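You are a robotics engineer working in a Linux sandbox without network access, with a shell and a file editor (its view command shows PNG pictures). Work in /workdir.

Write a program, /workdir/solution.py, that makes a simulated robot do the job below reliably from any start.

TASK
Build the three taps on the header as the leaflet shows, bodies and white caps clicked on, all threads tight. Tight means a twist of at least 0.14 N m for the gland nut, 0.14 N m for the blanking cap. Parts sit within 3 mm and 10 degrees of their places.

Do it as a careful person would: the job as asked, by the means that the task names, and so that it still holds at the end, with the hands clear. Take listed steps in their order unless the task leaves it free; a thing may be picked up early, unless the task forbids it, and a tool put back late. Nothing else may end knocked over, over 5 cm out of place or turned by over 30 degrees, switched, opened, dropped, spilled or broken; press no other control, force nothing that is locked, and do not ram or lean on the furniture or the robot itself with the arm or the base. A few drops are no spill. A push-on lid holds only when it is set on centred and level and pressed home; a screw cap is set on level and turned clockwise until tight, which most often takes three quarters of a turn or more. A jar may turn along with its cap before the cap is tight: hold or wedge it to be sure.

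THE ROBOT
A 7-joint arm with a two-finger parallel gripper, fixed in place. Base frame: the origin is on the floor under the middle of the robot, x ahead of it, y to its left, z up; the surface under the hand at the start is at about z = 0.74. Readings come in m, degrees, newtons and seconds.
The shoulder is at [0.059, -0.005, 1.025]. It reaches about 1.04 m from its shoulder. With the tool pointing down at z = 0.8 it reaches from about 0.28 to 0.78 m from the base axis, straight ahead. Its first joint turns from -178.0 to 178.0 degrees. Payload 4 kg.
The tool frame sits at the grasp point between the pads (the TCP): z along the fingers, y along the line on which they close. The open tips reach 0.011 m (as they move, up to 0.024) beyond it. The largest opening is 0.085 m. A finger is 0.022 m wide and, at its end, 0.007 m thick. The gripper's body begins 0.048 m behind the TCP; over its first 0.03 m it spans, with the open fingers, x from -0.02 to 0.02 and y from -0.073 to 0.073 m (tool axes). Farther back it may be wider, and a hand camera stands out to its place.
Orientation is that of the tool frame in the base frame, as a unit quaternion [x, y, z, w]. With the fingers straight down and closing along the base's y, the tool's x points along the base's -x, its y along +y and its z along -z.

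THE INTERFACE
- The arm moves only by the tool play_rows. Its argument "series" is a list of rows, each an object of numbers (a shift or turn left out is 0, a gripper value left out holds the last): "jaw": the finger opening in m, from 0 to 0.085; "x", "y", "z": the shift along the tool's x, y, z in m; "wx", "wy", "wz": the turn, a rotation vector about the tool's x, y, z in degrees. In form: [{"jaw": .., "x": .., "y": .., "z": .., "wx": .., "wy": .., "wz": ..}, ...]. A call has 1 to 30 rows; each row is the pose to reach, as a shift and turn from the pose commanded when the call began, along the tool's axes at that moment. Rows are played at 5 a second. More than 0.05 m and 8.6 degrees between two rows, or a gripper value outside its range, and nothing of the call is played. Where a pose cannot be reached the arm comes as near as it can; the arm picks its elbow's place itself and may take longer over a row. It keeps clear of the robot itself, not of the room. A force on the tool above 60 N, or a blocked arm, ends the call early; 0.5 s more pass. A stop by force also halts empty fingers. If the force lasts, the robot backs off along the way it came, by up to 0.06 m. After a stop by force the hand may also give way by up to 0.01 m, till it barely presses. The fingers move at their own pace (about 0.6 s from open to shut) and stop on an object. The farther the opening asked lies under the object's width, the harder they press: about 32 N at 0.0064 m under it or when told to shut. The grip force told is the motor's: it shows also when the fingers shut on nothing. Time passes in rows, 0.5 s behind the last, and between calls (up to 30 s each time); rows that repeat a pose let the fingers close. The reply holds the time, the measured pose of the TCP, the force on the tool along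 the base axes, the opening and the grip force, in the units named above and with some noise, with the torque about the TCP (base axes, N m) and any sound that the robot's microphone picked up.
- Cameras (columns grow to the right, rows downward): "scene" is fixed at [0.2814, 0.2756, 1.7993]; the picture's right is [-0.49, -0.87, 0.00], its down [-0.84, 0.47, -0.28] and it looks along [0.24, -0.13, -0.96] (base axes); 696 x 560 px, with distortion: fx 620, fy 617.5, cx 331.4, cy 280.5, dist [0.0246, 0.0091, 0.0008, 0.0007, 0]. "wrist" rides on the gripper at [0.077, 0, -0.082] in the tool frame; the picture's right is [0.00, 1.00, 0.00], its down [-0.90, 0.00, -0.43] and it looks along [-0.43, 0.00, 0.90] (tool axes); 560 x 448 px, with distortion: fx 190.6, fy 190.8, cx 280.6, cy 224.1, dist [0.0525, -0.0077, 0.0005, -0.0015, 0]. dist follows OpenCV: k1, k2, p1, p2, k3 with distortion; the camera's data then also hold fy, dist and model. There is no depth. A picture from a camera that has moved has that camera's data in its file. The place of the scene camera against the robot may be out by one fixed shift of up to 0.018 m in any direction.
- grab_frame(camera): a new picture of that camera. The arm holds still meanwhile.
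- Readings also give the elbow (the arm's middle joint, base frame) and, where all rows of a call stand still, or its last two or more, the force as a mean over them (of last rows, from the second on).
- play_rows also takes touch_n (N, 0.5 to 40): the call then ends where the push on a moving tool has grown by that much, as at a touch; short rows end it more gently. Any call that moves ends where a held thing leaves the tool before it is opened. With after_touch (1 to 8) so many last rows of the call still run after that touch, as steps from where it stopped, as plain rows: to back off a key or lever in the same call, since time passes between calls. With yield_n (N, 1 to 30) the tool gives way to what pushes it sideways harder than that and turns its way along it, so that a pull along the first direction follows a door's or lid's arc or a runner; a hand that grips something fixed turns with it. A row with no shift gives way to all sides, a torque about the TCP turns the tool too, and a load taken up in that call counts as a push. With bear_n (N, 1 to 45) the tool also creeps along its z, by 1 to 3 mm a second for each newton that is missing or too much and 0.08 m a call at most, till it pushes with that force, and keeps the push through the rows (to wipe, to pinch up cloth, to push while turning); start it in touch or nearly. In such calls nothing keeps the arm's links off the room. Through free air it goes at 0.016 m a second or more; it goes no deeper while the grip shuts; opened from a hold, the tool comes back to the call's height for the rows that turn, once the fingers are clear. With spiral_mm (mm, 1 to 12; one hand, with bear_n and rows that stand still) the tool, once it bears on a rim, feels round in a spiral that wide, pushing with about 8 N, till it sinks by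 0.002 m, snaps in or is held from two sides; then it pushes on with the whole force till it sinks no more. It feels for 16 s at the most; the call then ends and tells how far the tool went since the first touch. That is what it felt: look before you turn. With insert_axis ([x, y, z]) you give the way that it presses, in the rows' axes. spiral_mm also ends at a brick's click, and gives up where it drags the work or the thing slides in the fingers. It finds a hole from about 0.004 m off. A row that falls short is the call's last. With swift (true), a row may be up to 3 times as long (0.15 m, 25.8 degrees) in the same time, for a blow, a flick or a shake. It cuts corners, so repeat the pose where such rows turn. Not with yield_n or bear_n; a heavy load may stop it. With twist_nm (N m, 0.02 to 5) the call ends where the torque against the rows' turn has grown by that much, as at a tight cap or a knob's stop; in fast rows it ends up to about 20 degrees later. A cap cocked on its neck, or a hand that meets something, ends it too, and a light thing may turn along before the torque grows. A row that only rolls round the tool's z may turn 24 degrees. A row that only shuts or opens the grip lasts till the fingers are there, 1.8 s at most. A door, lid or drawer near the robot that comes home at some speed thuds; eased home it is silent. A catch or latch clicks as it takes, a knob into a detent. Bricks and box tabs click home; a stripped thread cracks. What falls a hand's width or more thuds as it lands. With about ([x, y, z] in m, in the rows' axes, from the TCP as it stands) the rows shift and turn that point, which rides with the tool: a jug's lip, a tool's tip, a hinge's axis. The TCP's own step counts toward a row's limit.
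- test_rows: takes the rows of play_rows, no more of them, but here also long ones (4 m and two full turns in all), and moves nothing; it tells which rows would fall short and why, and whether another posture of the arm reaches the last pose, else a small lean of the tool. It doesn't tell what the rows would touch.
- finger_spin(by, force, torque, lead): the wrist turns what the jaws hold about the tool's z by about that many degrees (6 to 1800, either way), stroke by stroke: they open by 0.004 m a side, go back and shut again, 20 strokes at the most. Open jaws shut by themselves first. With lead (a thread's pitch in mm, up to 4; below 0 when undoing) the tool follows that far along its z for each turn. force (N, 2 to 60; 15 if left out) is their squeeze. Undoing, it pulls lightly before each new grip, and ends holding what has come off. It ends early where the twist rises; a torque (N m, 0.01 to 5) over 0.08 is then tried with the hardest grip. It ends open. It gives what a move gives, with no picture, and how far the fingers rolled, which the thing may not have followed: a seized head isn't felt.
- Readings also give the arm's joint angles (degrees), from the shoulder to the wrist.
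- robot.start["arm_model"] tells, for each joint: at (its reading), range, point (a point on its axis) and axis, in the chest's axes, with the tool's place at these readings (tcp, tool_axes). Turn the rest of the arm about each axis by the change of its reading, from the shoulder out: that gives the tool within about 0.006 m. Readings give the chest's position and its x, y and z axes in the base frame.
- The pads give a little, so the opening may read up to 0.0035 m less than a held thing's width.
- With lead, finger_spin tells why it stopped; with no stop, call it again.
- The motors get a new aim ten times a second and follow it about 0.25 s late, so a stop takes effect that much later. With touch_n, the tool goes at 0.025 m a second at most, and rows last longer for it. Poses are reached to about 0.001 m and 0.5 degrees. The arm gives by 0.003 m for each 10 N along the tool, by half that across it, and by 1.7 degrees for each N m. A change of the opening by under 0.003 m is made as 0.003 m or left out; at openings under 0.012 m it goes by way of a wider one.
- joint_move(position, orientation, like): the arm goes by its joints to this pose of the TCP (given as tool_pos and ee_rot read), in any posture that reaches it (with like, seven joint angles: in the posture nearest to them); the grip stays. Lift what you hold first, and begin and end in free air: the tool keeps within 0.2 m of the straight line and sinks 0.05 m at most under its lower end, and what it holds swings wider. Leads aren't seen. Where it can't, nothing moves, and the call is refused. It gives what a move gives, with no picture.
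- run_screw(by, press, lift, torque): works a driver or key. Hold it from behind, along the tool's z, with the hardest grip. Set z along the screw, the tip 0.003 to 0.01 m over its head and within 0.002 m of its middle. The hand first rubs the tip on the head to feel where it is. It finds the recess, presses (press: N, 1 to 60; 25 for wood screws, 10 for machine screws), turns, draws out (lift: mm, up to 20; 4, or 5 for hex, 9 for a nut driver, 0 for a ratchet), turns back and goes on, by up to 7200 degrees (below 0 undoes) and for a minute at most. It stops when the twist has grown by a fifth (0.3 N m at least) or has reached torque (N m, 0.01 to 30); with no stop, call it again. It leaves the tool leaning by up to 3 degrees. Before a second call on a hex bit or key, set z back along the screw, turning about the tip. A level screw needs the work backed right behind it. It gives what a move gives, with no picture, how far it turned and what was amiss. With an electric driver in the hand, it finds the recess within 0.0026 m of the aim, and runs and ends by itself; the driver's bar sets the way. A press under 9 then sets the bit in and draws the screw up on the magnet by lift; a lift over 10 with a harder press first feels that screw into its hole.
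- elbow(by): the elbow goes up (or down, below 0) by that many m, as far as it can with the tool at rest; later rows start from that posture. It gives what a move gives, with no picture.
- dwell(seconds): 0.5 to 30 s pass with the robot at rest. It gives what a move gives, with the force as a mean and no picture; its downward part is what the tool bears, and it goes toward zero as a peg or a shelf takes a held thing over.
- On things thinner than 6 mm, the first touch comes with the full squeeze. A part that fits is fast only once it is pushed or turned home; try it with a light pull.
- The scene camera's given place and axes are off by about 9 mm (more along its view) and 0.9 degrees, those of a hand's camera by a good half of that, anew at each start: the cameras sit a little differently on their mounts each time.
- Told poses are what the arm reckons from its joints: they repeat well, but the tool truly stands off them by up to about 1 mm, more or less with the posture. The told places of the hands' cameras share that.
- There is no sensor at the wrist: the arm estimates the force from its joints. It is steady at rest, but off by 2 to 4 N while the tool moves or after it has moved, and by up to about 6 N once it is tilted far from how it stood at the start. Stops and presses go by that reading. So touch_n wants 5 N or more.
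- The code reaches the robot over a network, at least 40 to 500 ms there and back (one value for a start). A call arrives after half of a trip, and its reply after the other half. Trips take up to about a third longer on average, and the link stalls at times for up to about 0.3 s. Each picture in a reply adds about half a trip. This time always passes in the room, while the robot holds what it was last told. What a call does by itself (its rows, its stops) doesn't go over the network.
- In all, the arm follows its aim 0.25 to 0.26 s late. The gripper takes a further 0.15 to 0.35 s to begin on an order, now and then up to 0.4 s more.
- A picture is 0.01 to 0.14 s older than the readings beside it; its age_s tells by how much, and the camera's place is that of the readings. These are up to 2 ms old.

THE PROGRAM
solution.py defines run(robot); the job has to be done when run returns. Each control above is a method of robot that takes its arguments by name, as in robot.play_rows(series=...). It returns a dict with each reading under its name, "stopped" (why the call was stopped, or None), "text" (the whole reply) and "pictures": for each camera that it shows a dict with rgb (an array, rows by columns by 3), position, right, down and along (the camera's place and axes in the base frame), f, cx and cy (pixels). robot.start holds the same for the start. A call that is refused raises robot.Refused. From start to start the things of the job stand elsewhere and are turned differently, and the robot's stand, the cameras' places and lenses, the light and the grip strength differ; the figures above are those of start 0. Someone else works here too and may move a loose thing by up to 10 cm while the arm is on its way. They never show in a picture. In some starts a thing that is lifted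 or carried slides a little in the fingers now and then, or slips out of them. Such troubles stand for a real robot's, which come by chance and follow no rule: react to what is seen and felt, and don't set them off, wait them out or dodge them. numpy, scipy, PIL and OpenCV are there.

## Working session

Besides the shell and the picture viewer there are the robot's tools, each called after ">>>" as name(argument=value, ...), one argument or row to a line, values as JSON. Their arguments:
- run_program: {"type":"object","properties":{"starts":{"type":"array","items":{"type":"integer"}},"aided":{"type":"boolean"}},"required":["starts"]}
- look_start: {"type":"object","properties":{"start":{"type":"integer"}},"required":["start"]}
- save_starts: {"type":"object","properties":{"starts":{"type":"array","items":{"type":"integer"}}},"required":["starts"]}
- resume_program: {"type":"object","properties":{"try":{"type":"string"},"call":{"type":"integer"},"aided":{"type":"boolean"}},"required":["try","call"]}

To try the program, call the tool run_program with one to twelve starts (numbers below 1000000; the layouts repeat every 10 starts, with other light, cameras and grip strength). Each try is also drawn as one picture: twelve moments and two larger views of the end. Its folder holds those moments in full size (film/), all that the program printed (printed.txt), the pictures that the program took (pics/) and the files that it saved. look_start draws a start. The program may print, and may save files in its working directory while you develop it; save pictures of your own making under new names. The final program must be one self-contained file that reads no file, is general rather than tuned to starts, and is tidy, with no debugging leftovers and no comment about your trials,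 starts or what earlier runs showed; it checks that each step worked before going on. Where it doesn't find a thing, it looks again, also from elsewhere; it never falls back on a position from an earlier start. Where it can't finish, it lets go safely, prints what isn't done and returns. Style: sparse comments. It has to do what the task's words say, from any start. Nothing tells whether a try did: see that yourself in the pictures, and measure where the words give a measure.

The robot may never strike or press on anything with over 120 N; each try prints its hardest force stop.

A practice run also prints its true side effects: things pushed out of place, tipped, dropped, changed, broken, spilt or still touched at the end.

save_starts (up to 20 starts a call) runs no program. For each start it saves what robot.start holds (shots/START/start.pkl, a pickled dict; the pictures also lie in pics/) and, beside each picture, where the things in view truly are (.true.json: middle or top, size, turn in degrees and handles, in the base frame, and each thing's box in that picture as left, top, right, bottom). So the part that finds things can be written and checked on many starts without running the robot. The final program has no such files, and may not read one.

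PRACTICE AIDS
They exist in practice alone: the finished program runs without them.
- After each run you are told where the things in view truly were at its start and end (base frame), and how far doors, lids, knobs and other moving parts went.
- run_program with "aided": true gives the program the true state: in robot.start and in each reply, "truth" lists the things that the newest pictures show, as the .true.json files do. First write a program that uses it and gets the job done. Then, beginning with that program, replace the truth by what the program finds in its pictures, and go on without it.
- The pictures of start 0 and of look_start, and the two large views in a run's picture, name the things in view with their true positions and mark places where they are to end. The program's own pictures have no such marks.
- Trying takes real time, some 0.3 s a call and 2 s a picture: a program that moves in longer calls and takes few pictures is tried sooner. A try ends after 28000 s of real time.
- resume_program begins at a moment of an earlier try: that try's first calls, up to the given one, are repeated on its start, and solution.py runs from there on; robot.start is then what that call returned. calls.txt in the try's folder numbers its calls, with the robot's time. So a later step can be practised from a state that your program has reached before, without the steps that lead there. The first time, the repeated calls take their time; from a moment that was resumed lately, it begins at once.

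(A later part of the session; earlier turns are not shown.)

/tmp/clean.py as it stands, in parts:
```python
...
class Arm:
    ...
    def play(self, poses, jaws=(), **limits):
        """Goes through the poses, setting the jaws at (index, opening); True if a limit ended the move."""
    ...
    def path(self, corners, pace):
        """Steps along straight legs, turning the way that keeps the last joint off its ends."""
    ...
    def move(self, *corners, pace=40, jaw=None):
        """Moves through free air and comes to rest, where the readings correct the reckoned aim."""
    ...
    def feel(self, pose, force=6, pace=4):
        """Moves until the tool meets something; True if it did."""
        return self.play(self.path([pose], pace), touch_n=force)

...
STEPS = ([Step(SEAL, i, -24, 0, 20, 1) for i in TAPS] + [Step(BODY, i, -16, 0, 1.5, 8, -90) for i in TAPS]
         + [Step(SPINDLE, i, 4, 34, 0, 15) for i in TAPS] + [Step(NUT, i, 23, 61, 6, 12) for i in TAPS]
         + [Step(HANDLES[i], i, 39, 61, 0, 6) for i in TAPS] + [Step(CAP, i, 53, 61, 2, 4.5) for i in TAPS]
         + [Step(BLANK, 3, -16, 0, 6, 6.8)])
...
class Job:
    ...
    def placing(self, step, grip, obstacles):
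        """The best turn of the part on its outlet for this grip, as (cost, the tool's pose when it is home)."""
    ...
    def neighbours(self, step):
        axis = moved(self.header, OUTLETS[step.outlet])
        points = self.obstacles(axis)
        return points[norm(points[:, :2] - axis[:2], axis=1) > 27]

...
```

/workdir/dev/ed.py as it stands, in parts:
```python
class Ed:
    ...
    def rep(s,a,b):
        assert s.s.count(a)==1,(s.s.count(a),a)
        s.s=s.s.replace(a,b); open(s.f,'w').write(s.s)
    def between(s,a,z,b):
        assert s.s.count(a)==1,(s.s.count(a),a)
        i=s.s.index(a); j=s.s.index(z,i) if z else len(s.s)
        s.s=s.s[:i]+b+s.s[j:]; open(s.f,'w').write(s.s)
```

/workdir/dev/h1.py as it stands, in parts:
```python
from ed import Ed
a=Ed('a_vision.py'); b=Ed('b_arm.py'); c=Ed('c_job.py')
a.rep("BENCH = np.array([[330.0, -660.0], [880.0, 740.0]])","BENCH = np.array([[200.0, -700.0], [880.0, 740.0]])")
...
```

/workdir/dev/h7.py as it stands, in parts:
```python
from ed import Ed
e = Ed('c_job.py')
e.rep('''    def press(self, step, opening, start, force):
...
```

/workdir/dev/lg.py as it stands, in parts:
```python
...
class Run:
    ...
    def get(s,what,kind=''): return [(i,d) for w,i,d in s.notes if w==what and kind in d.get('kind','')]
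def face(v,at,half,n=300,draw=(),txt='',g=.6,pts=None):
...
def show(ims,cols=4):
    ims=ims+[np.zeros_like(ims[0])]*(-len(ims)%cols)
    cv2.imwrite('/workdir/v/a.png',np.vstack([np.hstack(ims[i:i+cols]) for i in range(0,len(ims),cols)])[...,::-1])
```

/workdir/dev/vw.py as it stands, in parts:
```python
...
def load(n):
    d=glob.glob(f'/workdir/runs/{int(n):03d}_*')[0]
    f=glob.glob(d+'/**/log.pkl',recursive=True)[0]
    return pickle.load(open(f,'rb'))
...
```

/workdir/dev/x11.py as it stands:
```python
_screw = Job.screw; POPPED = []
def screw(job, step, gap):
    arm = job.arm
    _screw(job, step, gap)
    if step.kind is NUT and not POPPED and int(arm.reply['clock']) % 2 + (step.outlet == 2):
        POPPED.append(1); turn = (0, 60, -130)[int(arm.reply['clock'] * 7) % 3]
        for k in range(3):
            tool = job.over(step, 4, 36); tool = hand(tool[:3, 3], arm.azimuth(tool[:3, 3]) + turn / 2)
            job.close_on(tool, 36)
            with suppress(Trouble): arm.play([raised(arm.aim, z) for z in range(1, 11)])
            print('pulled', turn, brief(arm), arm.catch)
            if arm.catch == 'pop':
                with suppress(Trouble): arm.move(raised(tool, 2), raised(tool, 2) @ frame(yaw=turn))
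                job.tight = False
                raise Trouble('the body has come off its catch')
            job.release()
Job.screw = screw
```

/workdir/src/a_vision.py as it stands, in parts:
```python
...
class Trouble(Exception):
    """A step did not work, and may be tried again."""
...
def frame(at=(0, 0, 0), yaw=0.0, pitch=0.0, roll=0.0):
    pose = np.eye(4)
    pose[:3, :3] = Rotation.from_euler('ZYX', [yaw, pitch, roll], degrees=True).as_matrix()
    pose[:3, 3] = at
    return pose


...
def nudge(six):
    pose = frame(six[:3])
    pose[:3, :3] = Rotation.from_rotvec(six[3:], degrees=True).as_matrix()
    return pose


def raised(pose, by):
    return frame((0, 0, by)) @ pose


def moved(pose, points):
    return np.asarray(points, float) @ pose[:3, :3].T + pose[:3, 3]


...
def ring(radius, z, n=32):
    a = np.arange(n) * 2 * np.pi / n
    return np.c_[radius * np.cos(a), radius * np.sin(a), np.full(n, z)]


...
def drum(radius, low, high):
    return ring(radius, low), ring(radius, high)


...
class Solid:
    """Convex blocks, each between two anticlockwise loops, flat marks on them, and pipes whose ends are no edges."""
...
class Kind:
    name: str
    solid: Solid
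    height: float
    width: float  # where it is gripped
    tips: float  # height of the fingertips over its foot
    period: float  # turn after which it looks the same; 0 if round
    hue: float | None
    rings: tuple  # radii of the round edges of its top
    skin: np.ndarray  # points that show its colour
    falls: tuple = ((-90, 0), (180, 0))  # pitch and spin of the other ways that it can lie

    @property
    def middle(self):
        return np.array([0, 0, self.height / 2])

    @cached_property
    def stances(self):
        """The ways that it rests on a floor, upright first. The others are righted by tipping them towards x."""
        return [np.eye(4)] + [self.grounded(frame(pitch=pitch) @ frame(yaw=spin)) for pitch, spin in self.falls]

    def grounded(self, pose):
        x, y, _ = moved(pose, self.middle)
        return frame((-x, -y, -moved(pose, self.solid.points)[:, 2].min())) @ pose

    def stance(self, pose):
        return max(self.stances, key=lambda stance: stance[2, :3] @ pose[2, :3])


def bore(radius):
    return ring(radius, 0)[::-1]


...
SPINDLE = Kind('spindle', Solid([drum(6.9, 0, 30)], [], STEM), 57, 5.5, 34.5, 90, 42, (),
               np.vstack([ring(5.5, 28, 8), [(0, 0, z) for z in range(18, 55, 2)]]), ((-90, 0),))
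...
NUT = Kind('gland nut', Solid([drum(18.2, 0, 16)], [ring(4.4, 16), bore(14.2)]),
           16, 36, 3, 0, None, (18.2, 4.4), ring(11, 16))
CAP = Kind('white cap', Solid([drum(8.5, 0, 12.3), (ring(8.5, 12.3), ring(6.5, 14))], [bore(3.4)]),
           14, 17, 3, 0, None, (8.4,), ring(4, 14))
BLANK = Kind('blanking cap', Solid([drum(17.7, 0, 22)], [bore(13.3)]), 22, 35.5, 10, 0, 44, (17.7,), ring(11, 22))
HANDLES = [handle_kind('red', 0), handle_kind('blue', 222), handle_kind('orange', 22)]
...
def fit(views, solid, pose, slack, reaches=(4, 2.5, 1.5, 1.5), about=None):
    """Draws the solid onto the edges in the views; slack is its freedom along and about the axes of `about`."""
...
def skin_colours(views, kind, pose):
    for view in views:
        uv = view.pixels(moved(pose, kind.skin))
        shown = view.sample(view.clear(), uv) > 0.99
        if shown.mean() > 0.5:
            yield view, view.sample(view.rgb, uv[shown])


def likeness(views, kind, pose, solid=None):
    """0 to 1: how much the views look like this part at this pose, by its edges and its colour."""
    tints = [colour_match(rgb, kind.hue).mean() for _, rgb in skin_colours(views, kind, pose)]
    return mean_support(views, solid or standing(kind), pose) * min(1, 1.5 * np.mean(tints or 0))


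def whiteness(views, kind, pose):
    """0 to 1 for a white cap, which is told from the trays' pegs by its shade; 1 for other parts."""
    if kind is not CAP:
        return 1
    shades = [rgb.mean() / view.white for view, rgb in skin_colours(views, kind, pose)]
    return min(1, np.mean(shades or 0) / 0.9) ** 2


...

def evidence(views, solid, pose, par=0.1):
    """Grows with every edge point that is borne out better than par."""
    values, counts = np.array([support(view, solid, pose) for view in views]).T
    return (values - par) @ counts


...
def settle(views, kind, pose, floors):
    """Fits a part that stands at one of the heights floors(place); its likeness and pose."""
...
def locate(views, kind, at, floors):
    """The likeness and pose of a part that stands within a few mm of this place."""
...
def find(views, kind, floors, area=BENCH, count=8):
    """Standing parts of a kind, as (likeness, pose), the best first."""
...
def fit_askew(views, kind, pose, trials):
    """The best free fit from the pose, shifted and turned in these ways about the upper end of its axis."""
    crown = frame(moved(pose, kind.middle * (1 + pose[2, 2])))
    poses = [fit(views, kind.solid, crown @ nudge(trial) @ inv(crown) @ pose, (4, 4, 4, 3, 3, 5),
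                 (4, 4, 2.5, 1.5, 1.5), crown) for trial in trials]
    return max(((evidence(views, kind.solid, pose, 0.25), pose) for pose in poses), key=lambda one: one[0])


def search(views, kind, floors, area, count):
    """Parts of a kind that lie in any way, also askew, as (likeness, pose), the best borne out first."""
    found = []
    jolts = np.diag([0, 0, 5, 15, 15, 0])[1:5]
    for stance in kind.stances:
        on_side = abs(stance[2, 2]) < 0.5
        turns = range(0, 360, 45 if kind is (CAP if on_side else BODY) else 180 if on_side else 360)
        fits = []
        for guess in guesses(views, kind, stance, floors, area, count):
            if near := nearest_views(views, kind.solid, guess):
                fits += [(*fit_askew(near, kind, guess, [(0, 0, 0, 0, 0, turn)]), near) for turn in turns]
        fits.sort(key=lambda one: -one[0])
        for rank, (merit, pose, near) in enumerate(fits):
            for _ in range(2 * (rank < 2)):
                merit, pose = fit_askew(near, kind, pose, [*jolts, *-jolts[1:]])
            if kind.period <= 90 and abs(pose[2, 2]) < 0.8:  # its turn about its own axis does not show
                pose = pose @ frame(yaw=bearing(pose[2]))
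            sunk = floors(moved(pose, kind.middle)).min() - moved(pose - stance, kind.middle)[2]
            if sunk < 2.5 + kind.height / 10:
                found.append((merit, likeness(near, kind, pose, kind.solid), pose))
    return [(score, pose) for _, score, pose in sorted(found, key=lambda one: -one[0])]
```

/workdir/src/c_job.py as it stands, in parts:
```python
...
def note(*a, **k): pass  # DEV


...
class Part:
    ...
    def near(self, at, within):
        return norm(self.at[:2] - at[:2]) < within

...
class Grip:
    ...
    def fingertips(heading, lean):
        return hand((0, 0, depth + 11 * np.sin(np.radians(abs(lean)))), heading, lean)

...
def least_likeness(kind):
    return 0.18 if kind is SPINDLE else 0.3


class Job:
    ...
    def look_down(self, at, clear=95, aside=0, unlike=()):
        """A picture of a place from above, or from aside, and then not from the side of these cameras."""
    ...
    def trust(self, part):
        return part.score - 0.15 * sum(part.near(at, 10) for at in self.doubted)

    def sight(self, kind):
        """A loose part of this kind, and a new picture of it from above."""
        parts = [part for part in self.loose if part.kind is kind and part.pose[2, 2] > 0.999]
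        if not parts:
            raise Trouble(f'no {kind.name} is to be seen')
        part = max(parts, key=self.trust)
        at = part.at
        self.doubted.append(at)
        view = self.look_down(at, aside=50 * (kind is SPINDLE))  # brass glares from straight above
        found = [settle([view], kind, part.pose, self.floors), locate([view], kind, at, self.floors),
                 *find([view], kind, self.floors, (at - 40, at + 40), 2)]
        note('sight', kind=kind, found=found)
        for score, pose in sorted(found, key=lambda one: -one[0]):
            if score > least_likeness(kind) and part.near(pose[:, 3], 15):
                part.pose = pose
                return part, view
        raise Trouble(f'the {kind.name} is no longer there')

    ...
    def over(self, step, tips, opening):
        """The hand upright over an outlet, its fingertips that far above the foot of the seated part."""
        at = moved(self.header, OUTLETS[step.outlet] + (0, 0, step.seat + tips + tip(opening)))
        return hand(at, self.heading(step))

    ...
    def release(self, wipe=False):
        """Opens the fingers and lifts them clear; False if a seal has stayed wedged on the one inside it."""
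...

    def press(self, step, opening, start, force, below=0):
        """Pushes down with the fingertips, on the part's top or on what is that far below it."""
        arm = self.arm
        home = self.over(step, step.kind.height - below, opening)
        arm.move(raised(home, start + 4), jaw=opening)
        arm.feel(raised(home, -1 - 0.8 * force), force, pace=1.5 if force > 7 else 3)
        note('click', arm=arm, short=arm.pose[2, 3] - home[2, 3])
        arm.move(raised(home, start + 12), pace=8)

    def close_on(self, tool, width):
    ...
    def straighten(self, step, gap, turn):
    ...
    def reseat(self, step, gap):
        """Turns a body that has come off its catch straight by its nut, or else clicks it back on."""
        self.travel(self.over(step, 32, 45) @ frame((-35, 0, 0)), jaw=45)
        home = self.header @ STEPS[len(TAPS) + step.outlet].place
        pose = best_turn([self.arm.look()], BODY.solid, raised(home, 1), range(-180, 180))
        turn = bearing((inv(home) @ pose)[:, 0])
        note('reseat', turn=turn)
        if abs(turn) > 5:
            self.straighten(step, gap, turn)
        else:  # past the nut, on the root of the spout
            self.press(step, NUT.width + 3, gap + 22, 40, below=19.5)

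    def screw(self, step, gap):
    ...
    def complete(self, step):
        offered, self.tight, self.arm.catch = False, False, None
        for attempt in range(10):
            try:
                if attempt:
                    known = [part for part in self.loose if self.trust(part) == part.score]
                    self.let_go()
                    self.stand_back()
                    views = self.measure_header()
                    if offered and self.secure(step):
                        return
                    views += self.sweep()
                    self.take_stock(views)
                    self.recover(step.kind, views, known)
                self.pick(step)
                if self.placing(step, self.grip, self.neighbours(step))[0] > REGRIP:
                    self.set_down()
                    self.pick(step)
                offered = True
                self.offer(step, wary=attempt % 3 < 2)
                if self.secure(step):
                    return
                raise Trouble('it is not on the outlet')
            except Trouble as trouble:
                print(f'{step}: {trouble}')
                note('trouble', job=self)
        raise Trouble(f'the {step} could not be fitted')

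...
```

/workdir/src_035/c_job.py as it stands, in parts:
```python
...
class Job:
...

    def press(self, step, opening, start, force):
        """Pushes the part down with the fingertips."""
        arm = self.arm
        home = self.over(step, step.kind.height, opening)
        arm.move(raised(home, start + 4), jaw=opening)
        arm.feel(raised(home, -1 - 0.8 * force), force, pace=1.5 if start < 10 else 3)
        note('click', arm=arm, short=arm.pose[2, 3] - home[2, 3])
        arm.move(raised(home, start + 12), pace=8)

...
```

View /workdir/v/a.png

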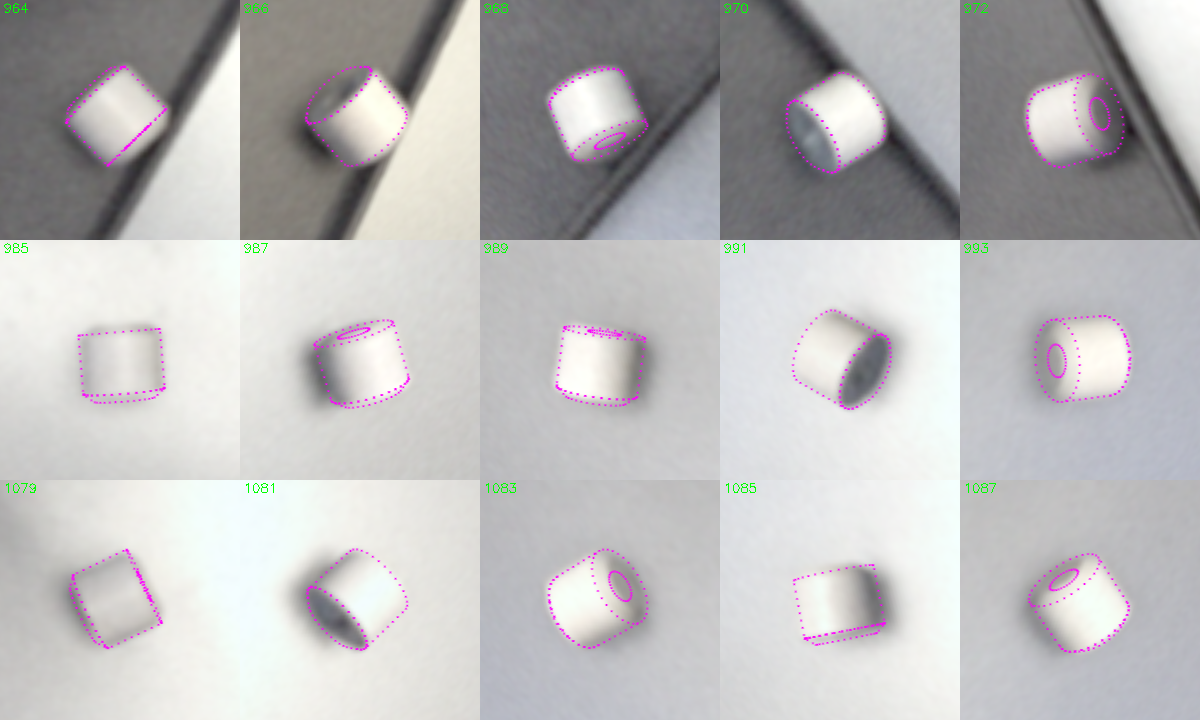

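```bash
cd /workdir/runs; for f in 0[2-4]*/printed.txt; do awk -v f=$f '/step ====/{c=($0~/white cap/)} c&&/examined/&&/TRUE/{print f, $0}' $f; done | cut -c1-190 | head -60
```

```text
031_start53/printed.txt   examined #527  0.63 [400.1 -64.7 746.6] t1 TRUE[400. -65. 747.] y-80.0 t0
031_start54/printed.txt   examined #643  0.60 [420.5  83.1 746.6] t2 TRUE[420.  83. 747.] y42.0 t0
031_start56/printed.txt   examined #611  0.64 [417.5  -5.9 746.1] t0 TRUE[418.  -6. 747.] y-119.0 t0
031_start58/printed.txt   examined #649  0.67 [420.6 230.2 746.8] t1 TRUE[421. 230. 747.] y84.0 t0
031_start58/printed.txt   examined #731  0.64 [420.1 228.2 746.5] t3 TRUE[420. 228. 747.] y113.0 t0
031_start58/printed.txt   examined #803  0.64 [420.2 129.2 746.3] t3 TRUE[420. 129. 747.] y72.0 t0
031_start58/printed.txt   examined #885  0.66 [420.2 127.8 746.2] t1 TRUE[421. 128. 747.] y10.0 t0
031_start58/printed.txt   examined #947  0.64 [420.2 129.  746.5] t1 TRUE[420. 129. 747.] y-50.0 t0
031_start58/printed.txt   examined #1019  0.64 [420.6 128.4 746.1] t3 TRUE[421. 128. 747.] y-20.0 t0
031_start59/printed.txt   examined #601  0.59 [ 784.8 -119.8  746.7] t1 TRUE[ 751. -124.  747.] y-176.0 t0 TRUE[ 785. -120.  747.] y-176.0 t0
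031_start60/printed.txt   examined #978   TRUE[649.  38. 748.] y160.0 t86
031_start60/printed.txt   examined #1010  0.38 [648.4  38.5 745.8] t15 TRUE[649.  38. 748.] y160.0 t86
031_start60/printed.txt   examined #1030  0.40 [399.6  12.6 747.5] t93 TRUE[399.  14. 748.] y-169.0 t86
035_start65/printed.txt   examined #564  0.58 [ 703.6 -184.2  746. ] t3 TRUE[ 704. -184.  747.] y-103.0 t0
036_start78/printed.txt   examined #588  0.54 [405.2 191.7 747.2] t180 TRUE[405. 192. 747.] y-128.0 t180
036_start78/printed.txt   examined #610   TRUE[419.  93. 748.] y0.0 t90
036_start78/printed.txt   examined #676  0.40 [418.2  92.2 748. ] t5 TRUE[419.  93. 748.] y0.0 t90
036_start78/printed.txt   examined #727  0.40 [415.1  95.3 748.1] t91 TRUE[415.  95. 748.] y-2.0 t90
036_start78/printed.txt   examined #749  0.69 [399.5   2.5 746.6] t2 TRUE[399.   2. 747.] y103.0 t0
037_start87/printed.txt   examined #580  0.61 [399.9  65.2 746.5] t1 TRUE[400.  65. 747.] y-84.0 t0
037_start88/printed.txt   examined #583  0.64 [728.2  40.9 746.4] t0 TRUE[728.  41. 747.] y-48.0 t0
038_start203/printed.txt   examined #611  0.65 [399.4 -90.2 746. ] t1 TRUE[400. -91. 747.] y-83.0 t0
044_start214/printed.txt   examined #560  0.78 [ 611.7 -302.3  750.6] t0 TRUE[ 612. -302.  751.] y-75.0 t0
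044_start218/printed.txt   examined #664  0.58 [791.   46.6 746. ] t1 TRUE[791.  46. 747.] y25.0 t0
044_start218/printed.txt   examined #721  0.55 [791.4  46.6 746. ] t4 TRUE[791.  46. 747.] y25.0 t0
044_start218/printed.txt   examined #763  0.58 [791.2  46.5 745.7] t3 TRUE[791.  46. 747.] y25.0 t0
044_start218/printed.txt   examined #805  0.57 [791.2  46.6 745.8] t1 TRUE[791.  46. 747.] y25.0 t0
044_start218/printed.txt   examined #837  0.57 [791.1  46.5 746. ] t0 TRUE[791.  46. 747.] y25.0 t0
044_start218/printed.txt   examined #879  0.62 [791.2  46.5 745.9] t1 TRUE[791.  46. 747.] y25.0 t0
044_start218/printed.txt   examined #927  0.58 [790.9  46.7 746.1] t0 TRUE[791.  46. 747.] y25.0 t0
044_start218/printed.txt   examined #972  0.48 [712.2 -58.2 752.1] t16 TRUE[713. -57. 752.] y-8.0 t86
044_start218/printed.txt   examined #993  0.43 [421.7  98.2 747.6] t13 TRUE[421.  98. 748.] y109.0 t90
044_start218/printed.txt   examined #1087  0.42 [422.5  93.9 746.2] t4 TRUE[422.  95. 748.] y70.0 t90
```

```bash
cd /workdir/dev; cat > t52.py <<'EOF'
from lg import *
S=[(31,60,978,(649,38,748),160,86),(31,60,1010,(649,38,748),160,86),(31,60,1030,(399,14,748),-169,86),(36,78,588,(405,192,747),0,180),(36,78,610,(419,93,748),0,90),(36,78,676,(419,93,748),0,90),(36,78,727,(415,95,748),-2,90),(36,78,749,(399,2,747),0,0),
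(44,218,972,(713,-57,752),-8,86),(44,218,993,(421,98,748),109,90),(44,218,1087,(422,95,748),70,90),(44,218,721,(791,46,747),0,0),(44,214,560,(612,-302,751),0,0),(38,203,611,(400,-91,747),0,0),(37,87,580,(400,65,747),0,0),(35,65,564,(704,-184,747),0,0),(31,54,643,(420,83,747),0,0)]
D=[];last=None
for n,s,i,at,yaw,tilt in S:
    if last!=(n,s):
        try: r=Run(n,s)
        except Exception as e: print('no',n,s); continue
        last=(n,s)
    vs=r.last(i,5)
    for v in vs: v.truth=None
    D.append((f'{n}_{s}#{i}',vs,np.array(at,float),yaw,tilt))
pickle.dump(D,open('/tmp/caps.pkl','wb'))
show([face(v,at,17,220,txt=f'{nm[:6]} t{tilt}',g=1.3) for nm,vs,at,yaw,tilt in [D[k] for k in (1,3,5,7,12)] for v in vs],5)
EOF
python t52.py
```

```text
(no output)
```

View /workdir/v/a.png

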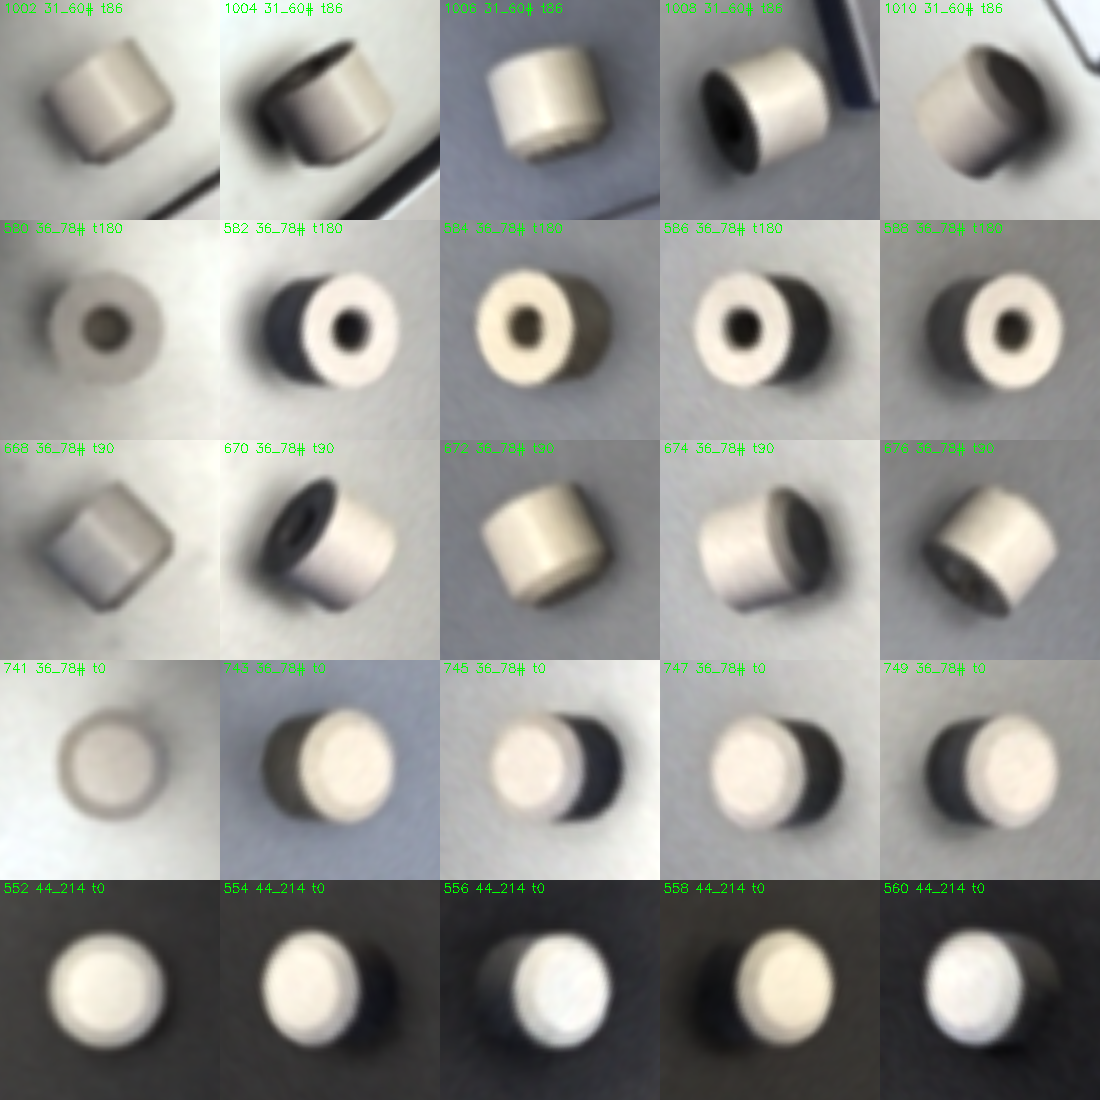

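```bash
cd /workdir/dev; cat > t53.py <<'EOF'
from lg import *
import a_vision, dataclasses
D=pickle.load(open('/tmp/caps.pkl','rb'))
fl=lambda at: np.array([739.9,743.9])
ch=lambda r,z=12.3:(ring(8.5,z),ring(r,14))
M={'old':CAP.solid,
 'mark':Solid([drum(8.5,0,12.3),ch(6.7)],[bore(3.4),ring(6.7,14)]),
 'cone':Solid([(ring(8.5,0),ring(6.8,14))],[bore(3.4)],[drum(8.5,0,12.3),ch(6.8)]),
 'cone7.2':Solid([(ring(8.5,0),ring(7.2,14))],[bore(3.4)],[drum(8.5,0,12.6)]),
 'conenb':Solid([(ring(8.5,0),ring(7.0,14))],[],[drum(8.5,0,12.6)]),}
for nm in sys.argv[1:]:
    K=dataclasses.replace(CAP,solid=M[nm]); a_vision.CAP=K
    print('==',nm)
    for name,vs,at,yaw,tilt in D:
        f=search(vs,K,fl,(at-25,at+25),1)
        true=frame(yaw=yaw+90,pitch=tilt)[:3,2]
        out={}
        for s,p in f:
            d=p[:3,2]@true; key='ok' if d>0.9 else 'rev' if d<-0.9 else 'up' if p[2,2]>0.7 else 'oth'
            out.setdefault(key,(round(evidence(vs,K.solid,p,.25)),round(s,2)))
        print(f'{name:14} t{tilt:<4}',' '.join(f"{k} {out.get(k,(0,0))[0]:4} {out.get(k,(0,0))[1]:.2f} |" for k in ('ok','rev','up','oth')), 'BAD'*(list(out)[:1]!=['ok']))
EOF
(python t53.py old mark > /tmp/o1 &  python t53.py cone cone7.2 conenb > /tmp/o2; wait); cat /tmp/o1 /tmp/o2
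```

```text
== old
31_60#978      t86   ok   89 0.40 | rev  139 0.51 | up   54 0.36 | oth   34 0.32 | BAD
31_60#1010     t86   ok   92 0.41 | rev  116 0.47 | up   64 0.38 | oth   37 0.32 | BAD
31_60#1030     t86   ok  157 0.53 | rev  122 0.48 | up   62 0.38 | oth   30 0.31 | 
36_78#588      t180  ok  259 0.75 | rev  216 0.73 | up    0 0.00 | oth   16 0.28 | 
36_78#610      t90   ok  155 0.55 | rev  156 0.50 | up   64 0.38 | oth   31 0.31 | BAD
36_78#676      t90   ok  149 0.54 | rev  149 0.51 | up   74 0.41 | oth   37 0.32 | 
36_78#727      t90   ok  150 0.54 | rev  148 0.51 | up   57 0.37 | oth   43 0.33 | BAD
36_78#749      t0    ok  204 0.69 | rev  135 0.50 | up    0 0.00 | oth   40 0.32 | 
44_218#972     t86   ok  109 0.46 | rev  140 0.50 | up  110 0.48 | oth   57 0.35 | BAD
44_218#993     t90   ok   76 0.40 | rev   93 0.42 | up   87 0.43 | oth   62 0.36 | BAD
44_218#1087    t90   ok   81 0.40 | rev   89 0.41 | up   83 0.42 | oth   60 0.36 | BAD
44_218#721     t0    ok  141 0.55 | rev   73 0.38 | up    0 0.00 | oth    9 0.27 | 
44_214#560     t0    ok  238 0.78 | rev  116 0.47 | up    0 0.00 | oth   40 0.32 | 
38_203#611     t0    ok  187 0.65 | rev  128 0.48 | up    0 0.00 | oth   47 0.33 | 
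37_87#580      t0    ok  161 0.61 | rev  109 0.45 | up    0 0.00 | oth   29 0.30 | 
35_65#564      t0    ok  153 0.58 | rev   92 0.42 | up    0 0.00 | oth   33 0.31 | 
31_54#643      t0    ok  158 0.60 | rev  104 0.45 | up    0 0.00 | oth   39 0.32 | 
== mark
31_60#978      t86   ok   91 0.39 | rev  155 0.51 | up   75 0.37 | oth   39 0.32 | BAD
31_60#1010     t86   ok   86 0.39 | rev  134 0.47 | up   75 0.37 | oth   37 0.32 | BAD
31_60#1030     t86   ok  138 0.47 | rev  141 0.48 | up   75 0.37 | oth   40 0.31 | BAD
36_78#588      t180  ok  259 0.75 | rev  198 0.58 | up    0 0.00 | oth   16 0.28 | 
36_78#610      t90   ok  158 0.54 | rev  157 0.49 | up   73 0.37 | oth   41 0.31 | 
36_78#676      t90   ok  168 0.54 | rev  146 0.48 | up   91 0.39 | oth   38 0.32 | 
36_78#727      t90   ok  186 0.56 | rev  154 0.50 | up   83 0.38 | oth   43 0.33 | 
36_78#749      t0    ok  250 0.65 | rev  135 0.50 | up    0 0.00 | oth   57 0.35 | 
44_218#972     t86   ok  117 0.44 | rev  127 0.46 | up  142 0.47 | oth   57 0.34 | BAD
44_218#993     t90   ok   93 0.40 | rev   91 0.40 | up  111 0.42 | oth   62 0.36 | BAD
44_218#1087    t90   ok   91 0.40 | rev   89 0.40 | up  103 0.41 | oth   60 0.36 | BAD
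44_218#721     t0    ok  188 0.55 | rev   73 0.38 | up    0 0.00 | oth   -7 0.24 | 
44_214#560     t0    ok  272 0.70 | rev  116 0.47 | up    0 0.00 | oth   52 0.33 | 
38_203#611     t0    ok  241 0.63 | rev  128 0.48 | up    0 0.00 | oth   51 0.33 | 
37_87#580      t0    ok  203 0.58 | rev  109 0.45 | up    0 0.00 | oth   34 0.30 | 
35_65#564      t0    ok  200 0.57 | rev   92 0.42 | up    0 0.00 | oth   40 0.32 | 
31_54#643      t0    ok  200 0.58 | rev  104 0.45 | up    0 0.00 | oth   25 0.29 | 
== cone
31_60#978      t86   ok   66 0.43 | rev  121 0.53 | up   51 0.41 | oth   24 0.32 | BAD
31_60#1010     t86   ok   61 0.40 | rev   95 0.48 | up   41 0.38 | oth   58 0.38 | BAD
31_60#1030     t86   ok   86 0.46 | rev  105 0.51 | up   56 0.42 | oth   23 0.31 | BAD
36_78#588      t180  ok  188 0.71 | rev   81 0.50 | up    0 0.00 | oth   27 0.32 | 
36_78#610      t90   ok  118 0.50 | rev   87 0.43 | up   50 0.40 | oth   22 0.30 | 
36_78#676      t90   ok  112 0.51 | rev   82 0.45 | up   57 0.43 | oth   35 0.34 | 
36_78#727      t90   ok  127 0.55 | rev   89 0.45 | up   56 0.43 | oth   24 0.31 | 
36_78#749      t0    ok  110 0.59 | rev   58 0.39 | up    0 0.00 | oth   35 0.35 | 
44_218#972     t86   ok   97 0.47 | rev  106 0.51 | up   67 0.46 | oth   66 0.42 | BAD
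44_218#993     t90   ok   99 0.49 | rev   74 0.42 | up   61 0.44 | oth   45 0.37 | 
44_218#1087    t90   ok  102 0.48 | rev   76 0.43 | up   71 0.47 | oth   41 0.35 | 
44_218#721     t0    ok   80 0.50 | rev   30 0.33 | up    0 0.00 | oth   39 0.35 | 
44_214#560     t0    ok  102 0.58 | rev   98 0.49 | up    0 0.00 | oth   48 0.36 | 
38_203#611     t0    ok  114 0.60 | rev   54 0.38 | up    0 0.00 | oth   49 0.37 | 
37_87#580      t0    ok   99 0.56 | rev   41 0.35 | up    0 0.00 | oth   40 0.35 | 
35_65#564      t0    ok   93 0.54 | rev   45 0.36 | up    0 0.00 | oth   15 0.29 | 
31_54#643      t0    ok  105 0.58 | rev   46 0.36 | up    0 0.00 | oth   31 0.33 | 
== cone7.2
31_60#978      t86   ok   78 0.44 | rev  107 0.51 | up   50 0.40 | oth   22 0.30 | BAD
31_60#1010     t86   ok   62 0.40 | rev   78 0.45 | up   46 0.39 | oth   43 0.35 | BAD
31_60#1030     t86   ok   83 0.46 | rev  114 0.52 | up   57 0.42 | oth   25 0.31 | BAD
36_78#588      t180  ok  194 0.72 | rev   81 0.49 | up    0 0.00 | oth   18 0.30 | 
36_78#610      t90   ok  105 0.48 | rev   56 0.41 | up   47 0.39 | oth   21 0.30 | 
36_78#676      t90   ok  101 0.49 | rev   77 0.44 | up   65 0.44 | oth   28 0.32 | 
36_78#727      t90   ok  112 0.52 | rev   82 0.44 | up   58 0.43 | oth   20 0.30 | 
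36_78#749      t0    ok  119 0.61 | rev   58 0.39 | up    0 0.00 | oth   46 0.37 | 
44_218#972     t86   ok   90 0.46 | rev   94 0.49 | up   66 0.45 | oth   59 0.40 | BAD
44_218#993     t90   ok   90 0.48 | rev   72 0.42 | up   71 0.47 | oth   42 0.37 | 
44_218#1087    t90   ok   92 0.46 | rev   41 0.36 | up   64 0.44 | oth   57 0.39 | 
44_218#721     t0    ok   83 0.50 | rev   31 0.33 | up    0 0.00 | oth   32 0.33 | 
44_214#560     t0    ok  106 0.57 | rev   98 0.49 | up    0 0.00 | oth   35 0.33 | 
38_203#611     t0    ok  119 0.61 | rev   55 0.38 | up    0 0.00 | oth   39 0.35 | 
37_87#580      t0    ok  100 0.55 | rev   41 0.35 | up    0 0.00 | oth   31 0.33 | 
35_65#564      t0    ok  102 0.55 | rev   46 0.36 | up    0 0.00 | oth   19 0.30 | 
31_54#643      t0    ok  111 0.58 | rev   46 0.36 | up    0 0.00 | oth   24 0.31 | 
== conenb
31_60#978      t86   ok   57 0.43 | rev   84 0.51 | up   52 0.41 | oth   25 0.35 | BAD
31_60#1010     t86   ok   49 0.40 | rev   81 0.49 | up   44 0.38 | oth   37 0.39 | BAD
31_60#1030     t86   ok   70 0.46 | rev  102 0.56 | up   58 0.42 | oth   39 0.40 | BAD
36_78#588      t180  ok  100 0.65 | rev   78 0.48 | up    0 0.00 | oth   24 0.33 | 
36_78#610      t90   ok   90 0.52 | rev   54 0.42 | up   48 0.39 | oth   25 0.35 | 
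36_78#676      t90   ok   99 0.57 | rev   64 0.44 | up   64 0.44 | oth   37 0.39 | 
36_78#727      t90   ok   93 0.55 | rev   56 0.42 | up   57 0.43 | oth   28 0.36 | 
36_78#749      t0    ok  115 0.60 | rev   91 0.61 | up    0 0.00 | oth   37 0.37 | 
44_218#972     t86   ok   84 0.50 | rev   83 0.50 | up   69 0.45 | oth   66 0.51 | 
44_218#993     t90   ok   81 0.49 | rev   61 0.43 | up   68 0.46 | oth   47 0.41 | 
44_218#1087    t90   ok   77 0.48 | rev   60 0.43 | up   70 0.46 | oth   40 0.40 | 
44_218#721     t0    ok   82 0.50 | rev   61 0.51 | up    0 0.00 | oth   23 0.32 | 
44_214#560     t0    ok  101 0.55 | rev  133 0.78 | up    0 0.00 | oth   35 0.37 | BAD
38_203#611     t0    ok  118 0.60 | rev   80 0.57 | up    0 0.00 | oth   43 0.38 | 
37_87#580      t0    ok  101 0.55 | rev   69 0.53 | up    0 0.00 | oth   34 0.36 | 
35_65#564      t0    ok   99 0.55 | rev   77 0.56 | up    0 0.00 | oth   19 0.31 | 
31_54#643      t0    ok  110 0.58 | rev   74 0.55 | up    0 0.00 | oth   22 0.32 | 
```

```bash
cd /workdir/dev; cat > t54.py <<'EOF'
from t53 import *
K=dataclasses.replace(CAP,solid=M['cone']); a_vision.CAP=K
ims=[]
for k in (0,1,2,8):
    name,vs,at,yaw,tilt=D[k]
    f=search(vs,K,fl,(at-25,at+25),1)
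    ims+=[face(v,at,17,200,[(K.solid,f[0][1])],g=1) for v in vs]
show(ims,5)
EOF
python t54.py
```

```text
(no output)
```

View /workdir/v/a.png

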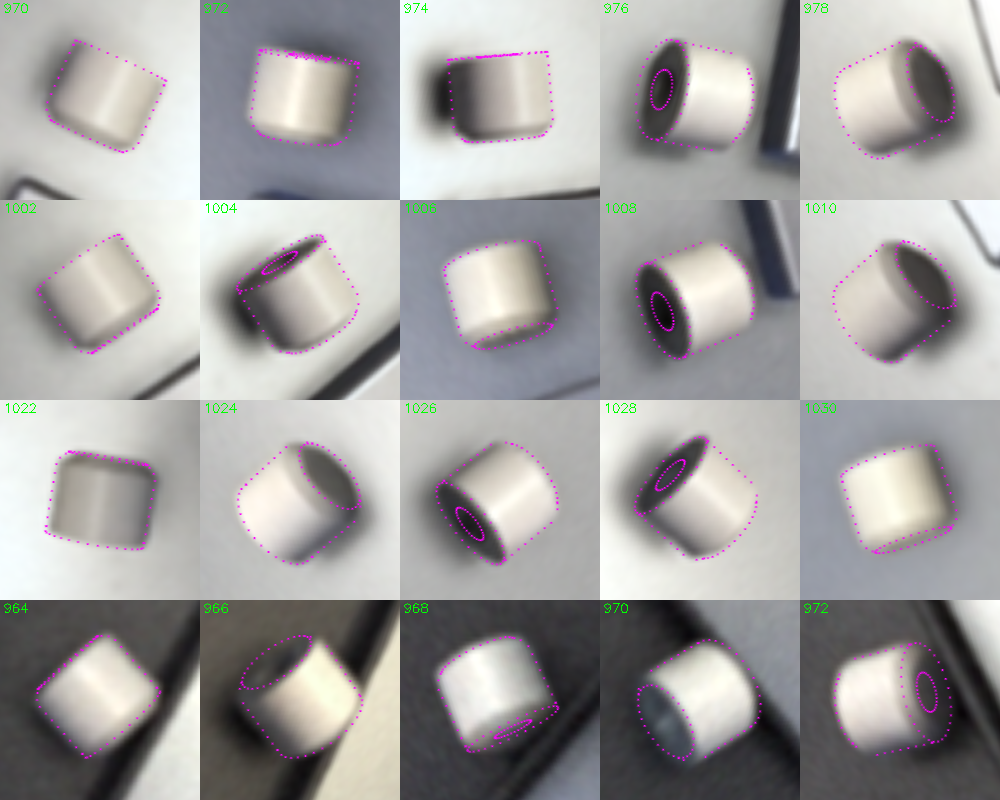

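```bash
cd /workdir/dev; cat > h8.py <<'EOF'
from ed import Ed
e = Ed('a_vision.py')
e.rep('''CAP = Kind('white cap', Solid([drum(8.5, 0, 12.3), (ring(8.5, 12.3), ring(6.5, 14))], [bore(3.4)]),
           14, 17, 3, 0, None, (8.4,), ring(4, 14))
''','''BEVELLED = [drum(8.5, 0, 12.3), (ring(8.5, 12.3), ring(6.5, 14))]
CAP = Kind('white cap', Solid(BEVELLED, [bore(3.4)]), 14, 17, 3, 0, None, (8.4,), ring(4, 14))
TOPPLED = Solid([(ring(8.5, 0), ring(6.8, 14))], [bore(3.4), bore(8.5), ring(6.8, 14)], BEVELLED)
''')
e.rep('''    shades = [rgb.mean() / view.white for view, rgb in skin_colours(views, kind, pose)]
''','''    upright = frame(moved(pose, kind.middle) - kind.middle)
    shades = [rgb.mean() / view.white for view, rgb in skin_colours(views, kind, upright)]
''')
e.rep('''def evidence(''','''def lying(kind, pose):
    return TOPPLED if kind is CAP and abs(pose[2, 2]) < 0.5 else kind.solid


def evidence(''')
e.rep('''    crown = frame(moved(pose, kind.middle * (1 + pose[2, 2])))
    poses = [fit(views, kind.solid, crown @ nudge(trial) @ inv(crown) @ pose, (4, 4, 4, 3, 3, 5),
                 (4, 4, 2.5, 1.5, 1.5), crown) for trial in trials]
    return max(((evidence(views, kind.solid, pose, 0.25), pose) for pose in poses), key=lambda one: one[0])
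''','''    solid, crown = lying(kind, pose), frame(moved(pose, kind.middle * (1 + pose[2, 2])))
    poses = [fit(views, solid, crown @ nudge(trial) @ inv(crown) @ pose, (4, 4, 4, 3, 3, 5),
                 (4, 4, 2.5, 1.5, 1.5), crown) for trial in trials]
    return max(((evidence(views, solid, pose, 0.25), pose) for pose in poses), key=lambda one: one[0])
''')
e.rep("likeness(near, kind, pose, kind.solid), pose))","likeness(near, kind, pose, lying(kind, pose)), pose))")
e = Ed('c_job.py')
e.between('''        view = self.look_down(at, aside=50 * (kind is SPINDLE))''','''        raise Trouble(f'the {kind.name} is no longer there')''','''        for aside in (50 * (kind is SPINDLE), 85):  # glare can hide it from straight above
            view = self.look_down(at, aside=aside)
            found = [settle([view], kind, part.pose, self.floors), locate([view], kind, at, self.floors),
                     *find([view], kind, self.floors, (at - 40, at + 40), 2)]
            note('sight', kind=kind, found=found)
            for score, pose in sorted(found, key=lambda one: -one[0]):
                if score > least_likeness(kind) and part.near(pose[:, 3], 15):
                    part.pose = pose
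                    return part, view
''')
e.rep('''    @property
    def points(self):
        return moved(self.pose, self.kind.solid.points[::5])
''','''    @property
    def upright(self):
        return self.pose[2, 2] > 0.999

    @property
    def points(self):
        return moved(self.pose, self.kind.solid.points[::5])
''')
e.rep("part.kind is kind and part.pose[2, 2] > 0.999]","part.kind is kind and part.upright]")
e.rep("if self.trust(part) == part.score]","if part.upright and self.trust(part) == part.score]")
e.rep("for attempt in range(10):","for attempt in range(12):")
e.rep('''    def press(self, step, opening, start, force, below=0):
        """Pushes down with the fingertips, on the part's top or on what is that far below it."""
        arm = self.arm
        home = self.over(step, step.kind.height - below, opening)
''', '''    def press(self, step, opening, start, force):
        """Pushes the part down with the fingertips."""
        arm = self.arm
        home = self.over(step, step.kind.height, opening)
''')
e.rep('''            self.straighten(step, gap, turn)
        else:  # past the nut, on the root of the spout
            self.press(step, NUT.width + 3, gap + 22, 40, below=19.5)
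''','''            return self.straighten(step, gap, turn)
        tool = self.over(step, -2.5, NUT.width)  # with a fingertip on the root of the spout
        self.close_on(tool, NUT.width)
        self.arm.feel(raised(tool, -17), 38, pace=1.5)
        self.arm.move(raised(tool, -1))
        self.release()
''')
EOF
python h8.py; cat > t55.py <<'EOF'
from lg import *
D=pickle.load(open('/tmp/caps.pkl','rb'))
fl=lambda at: np.array([739.9,743.9])
for name,vs,at,yaw,tilt in D:
    f=search(vs,CAP,fl,(at-25,at+25),1)
    true=frame(yaw=yaw+(-90 if name[:2]=='31' else 90),pitch=tilt)[:3,2]
    out={}
    for s,p in f:
        d=p[:3,2]@true; key='ok' if d>0.9 else 'rev' if d<-0.9 else 'up' if p[2,2]>0.7 else 'oth'
        out.setdefault(key,(round(evidence(vs,lying(CAP,p),p,.25)),s,whiteness(vs,CAP,p)))
    print(f'{name:14} t{tilt:<4}',' '.join("%s %4d %.2f %.2f |"%(k,*out.get(k,(0,0,0))) for k in ('ok','rev','up','oth')), 'BAD'*(list(out)[:1]!=['ok']))
EOF
python t55.py
```

```text
31_60#978      t86   ok  151 0.54 1.00 | rev  101 0.44 1.00 | up   54 0.36 1.00 | oth   27 0.30 1.00 | 
31_60#1010     t86   ok  143 0.50 1.00 | rev   80 0.39 1.00 | up   64 0.38 1.00 | oth   37 0.32 1.00 | 
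31_60#1030     t86   ok  157 0.53 1.00 | rev  121 0.46 1.00 | up   62 0.38 1.00 | oth   37 0.31 1.00 | 
36_78#588      t180  ok  259 0.75 1.00 | rev  216 0.73 1.00 | up    0 0.00 0.00 | oth   44 0.34 1.00 | 
36_78#610      t90   ok  148 0.52 1.00 | rev  124 0.45 1.00 | up   64 0.38 1.00 | oth   31 0.31 1.00 | 
36_78#676      t90   ok  162 0.52 1.00 | rev  100 0.43 1.00 | up   74 0.41 1.00 | oth   40 0.32 1.00 | 
36_78#727      t90   ok  145 0.56 1.00 | rev  116 0.44 1.00 | up   57 0.37 1.00 | oth   43 0.33 1.00 | 
36_78#749      t0    ok  204 0.69 1.00 | rev  135 0.50 1.00 | up    0 0.00 0.00 | oth   68 0.38 1.00 | 
44_218#972     t86   ok  114 0.45 1.00 | rev  129 0.48 1.00 | up  110 0.48 1.00 | oth   76 0.40 1.00 | BAD
44_218#993     t90   ok  134 0.48 1.00 | rev   97 0.41 1.00 | up   87 0.43 1.00 | oth   70 0.38 1.00 | 
44_218#1087    t90   ok  139 0.48 1.00 | rev   78 0.39 1.00 | up   83 0.42 1.00 | oth   60 0.36 1.00 | 
44_218#721     t0    ok  141 0.55 1.00 | rev   73 0.38 1.00 | up    0 0.00 0.00 | oth   22 0.29 1.00 | 
44_214#560     t0    ok  238 0.78 1.00 | rev  116 0.47 1.00 | up    0 0.00 0.00 | oth   60 0.37 1.00 | 
38_203#611     t0    ok  187 0.65 1.00 | rev  128 0.48 1.00 | up    0 0.00 0.00 | oth   61 0.36 1.00 | 
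37_87#580      t0    ok  161 0.61 1.00 | rev  109 0.45 1.00 | up    0 0.00 0.00 | oth   53 0.36 1.00 | 
35_65#564      t0    ok  153 0.58 1.00 | rev   92 0.42 1.00 | up    0 0.00 0.00 | oth   30 0.31 1.00 | 
31_54#643      t0    ok  158 0.60 1.00 | rev  104 0.45 1.00 | up    0 0.00 0.00 | oth   41 0.33 1.00 | 
```

```bash
cd /workdir/dev; grep -l -i 'drop' x*.py; for f in $(grep -l -i 'drop' x*.py | tail -1); do cat $f; done; cd ../runs; grep -h 'outlet: stopped in row.*held thing' 03[4-8]*/printed.txt 044*/printed.txt | sed 's/ on the.*row/ row/; s/:.*//' | sort | uniq -c
```

```text
x3.py

import random
def _run(robot):
    job = Job(robot); arm = job.arm
    job.survey()
    rnd = random.Random(int(1e4 * robot.start['tool_pos'][0]))
    for step in STEPS[3:]:
        try:
            job.pick(step)
            at = arm.aim[:3, 3]
            goal = np.array([rnd.uniform(360, 460), rnd.uniform(-450, 450), rnd.uniform(850, 915)])
            tool = frame(goal - at) @ arm.aim
            start = raised(arm.aim, goal[2] - at[2])
            way = unit(goal - start[:3, 3])
            poses = arm.path([start, frame(40 * way) @ tool], 30)
            arm.play(poses + poses[-1:] * 3, [(max(len(poses) - 4, 0), job.grip.width + 4)])
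            job.grip = None
            arm.lift(30)
            print('dropped', step.kind.name, goal)
        except Trouble as t:
            print(step, t)
            with suppress(Trouble): job.release(); job.stand_back(); job.loose = [p for p in job.loose if not any(norm(p.pose[:2,3] - d) < 10 for d in job.doubted)]
    job.stand_back()
    print('final', len(LOG))
    job.sweep(); job.sweep(450); job.sweep(350)
      2 body row 4
      5 body row 5
      4 body row 6
      3 body row 7
      1 seal row 14
      1 seal row 7
      1 white cap row 7
```

```bash
cd /workdir; cat > dev/x12.py <<'EOF'
import random
_offer = Job.offer; DROP = {}
def offer(job, step, wary):
    arm = job.arm
    if not DROP:
        rnd = random.Random(arm.reply['clock'])
        DROP.update({rnd.choice(STEPS[15:18]): 1, rnd.choice(STEPS[9:15] + STEPS[18:]): 1})
    if DROP.get(step):
        DROP[step] = 0
        home = job.placing(step, job.grip, job.neighbours(step))[1]
        a = raised(arm.aim, 915 - arm.aim[2, 3]); b = raised(home, 915 - home[2, 3])
        poses = arm.path([a, b], 30)[:7]
        with suppress(Trouble): arm.play(poses + poses[-1:] * 2, [(2 + int(arm.reply['clock']) % 2, job.grip.width + 5)])
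        print('DROPPED', step)
        job.grip = None; arm.aim = arm.pose; arm.unsure = True
        raise Trouble('dropped on purpose')
    _offer(job, step, wary)
Job.offer = offer
EOF
src/final /tmp/clean.py; src/build ../dev/x11.py ../dev/x12.py
```

```text
unused run
1566 lines
```

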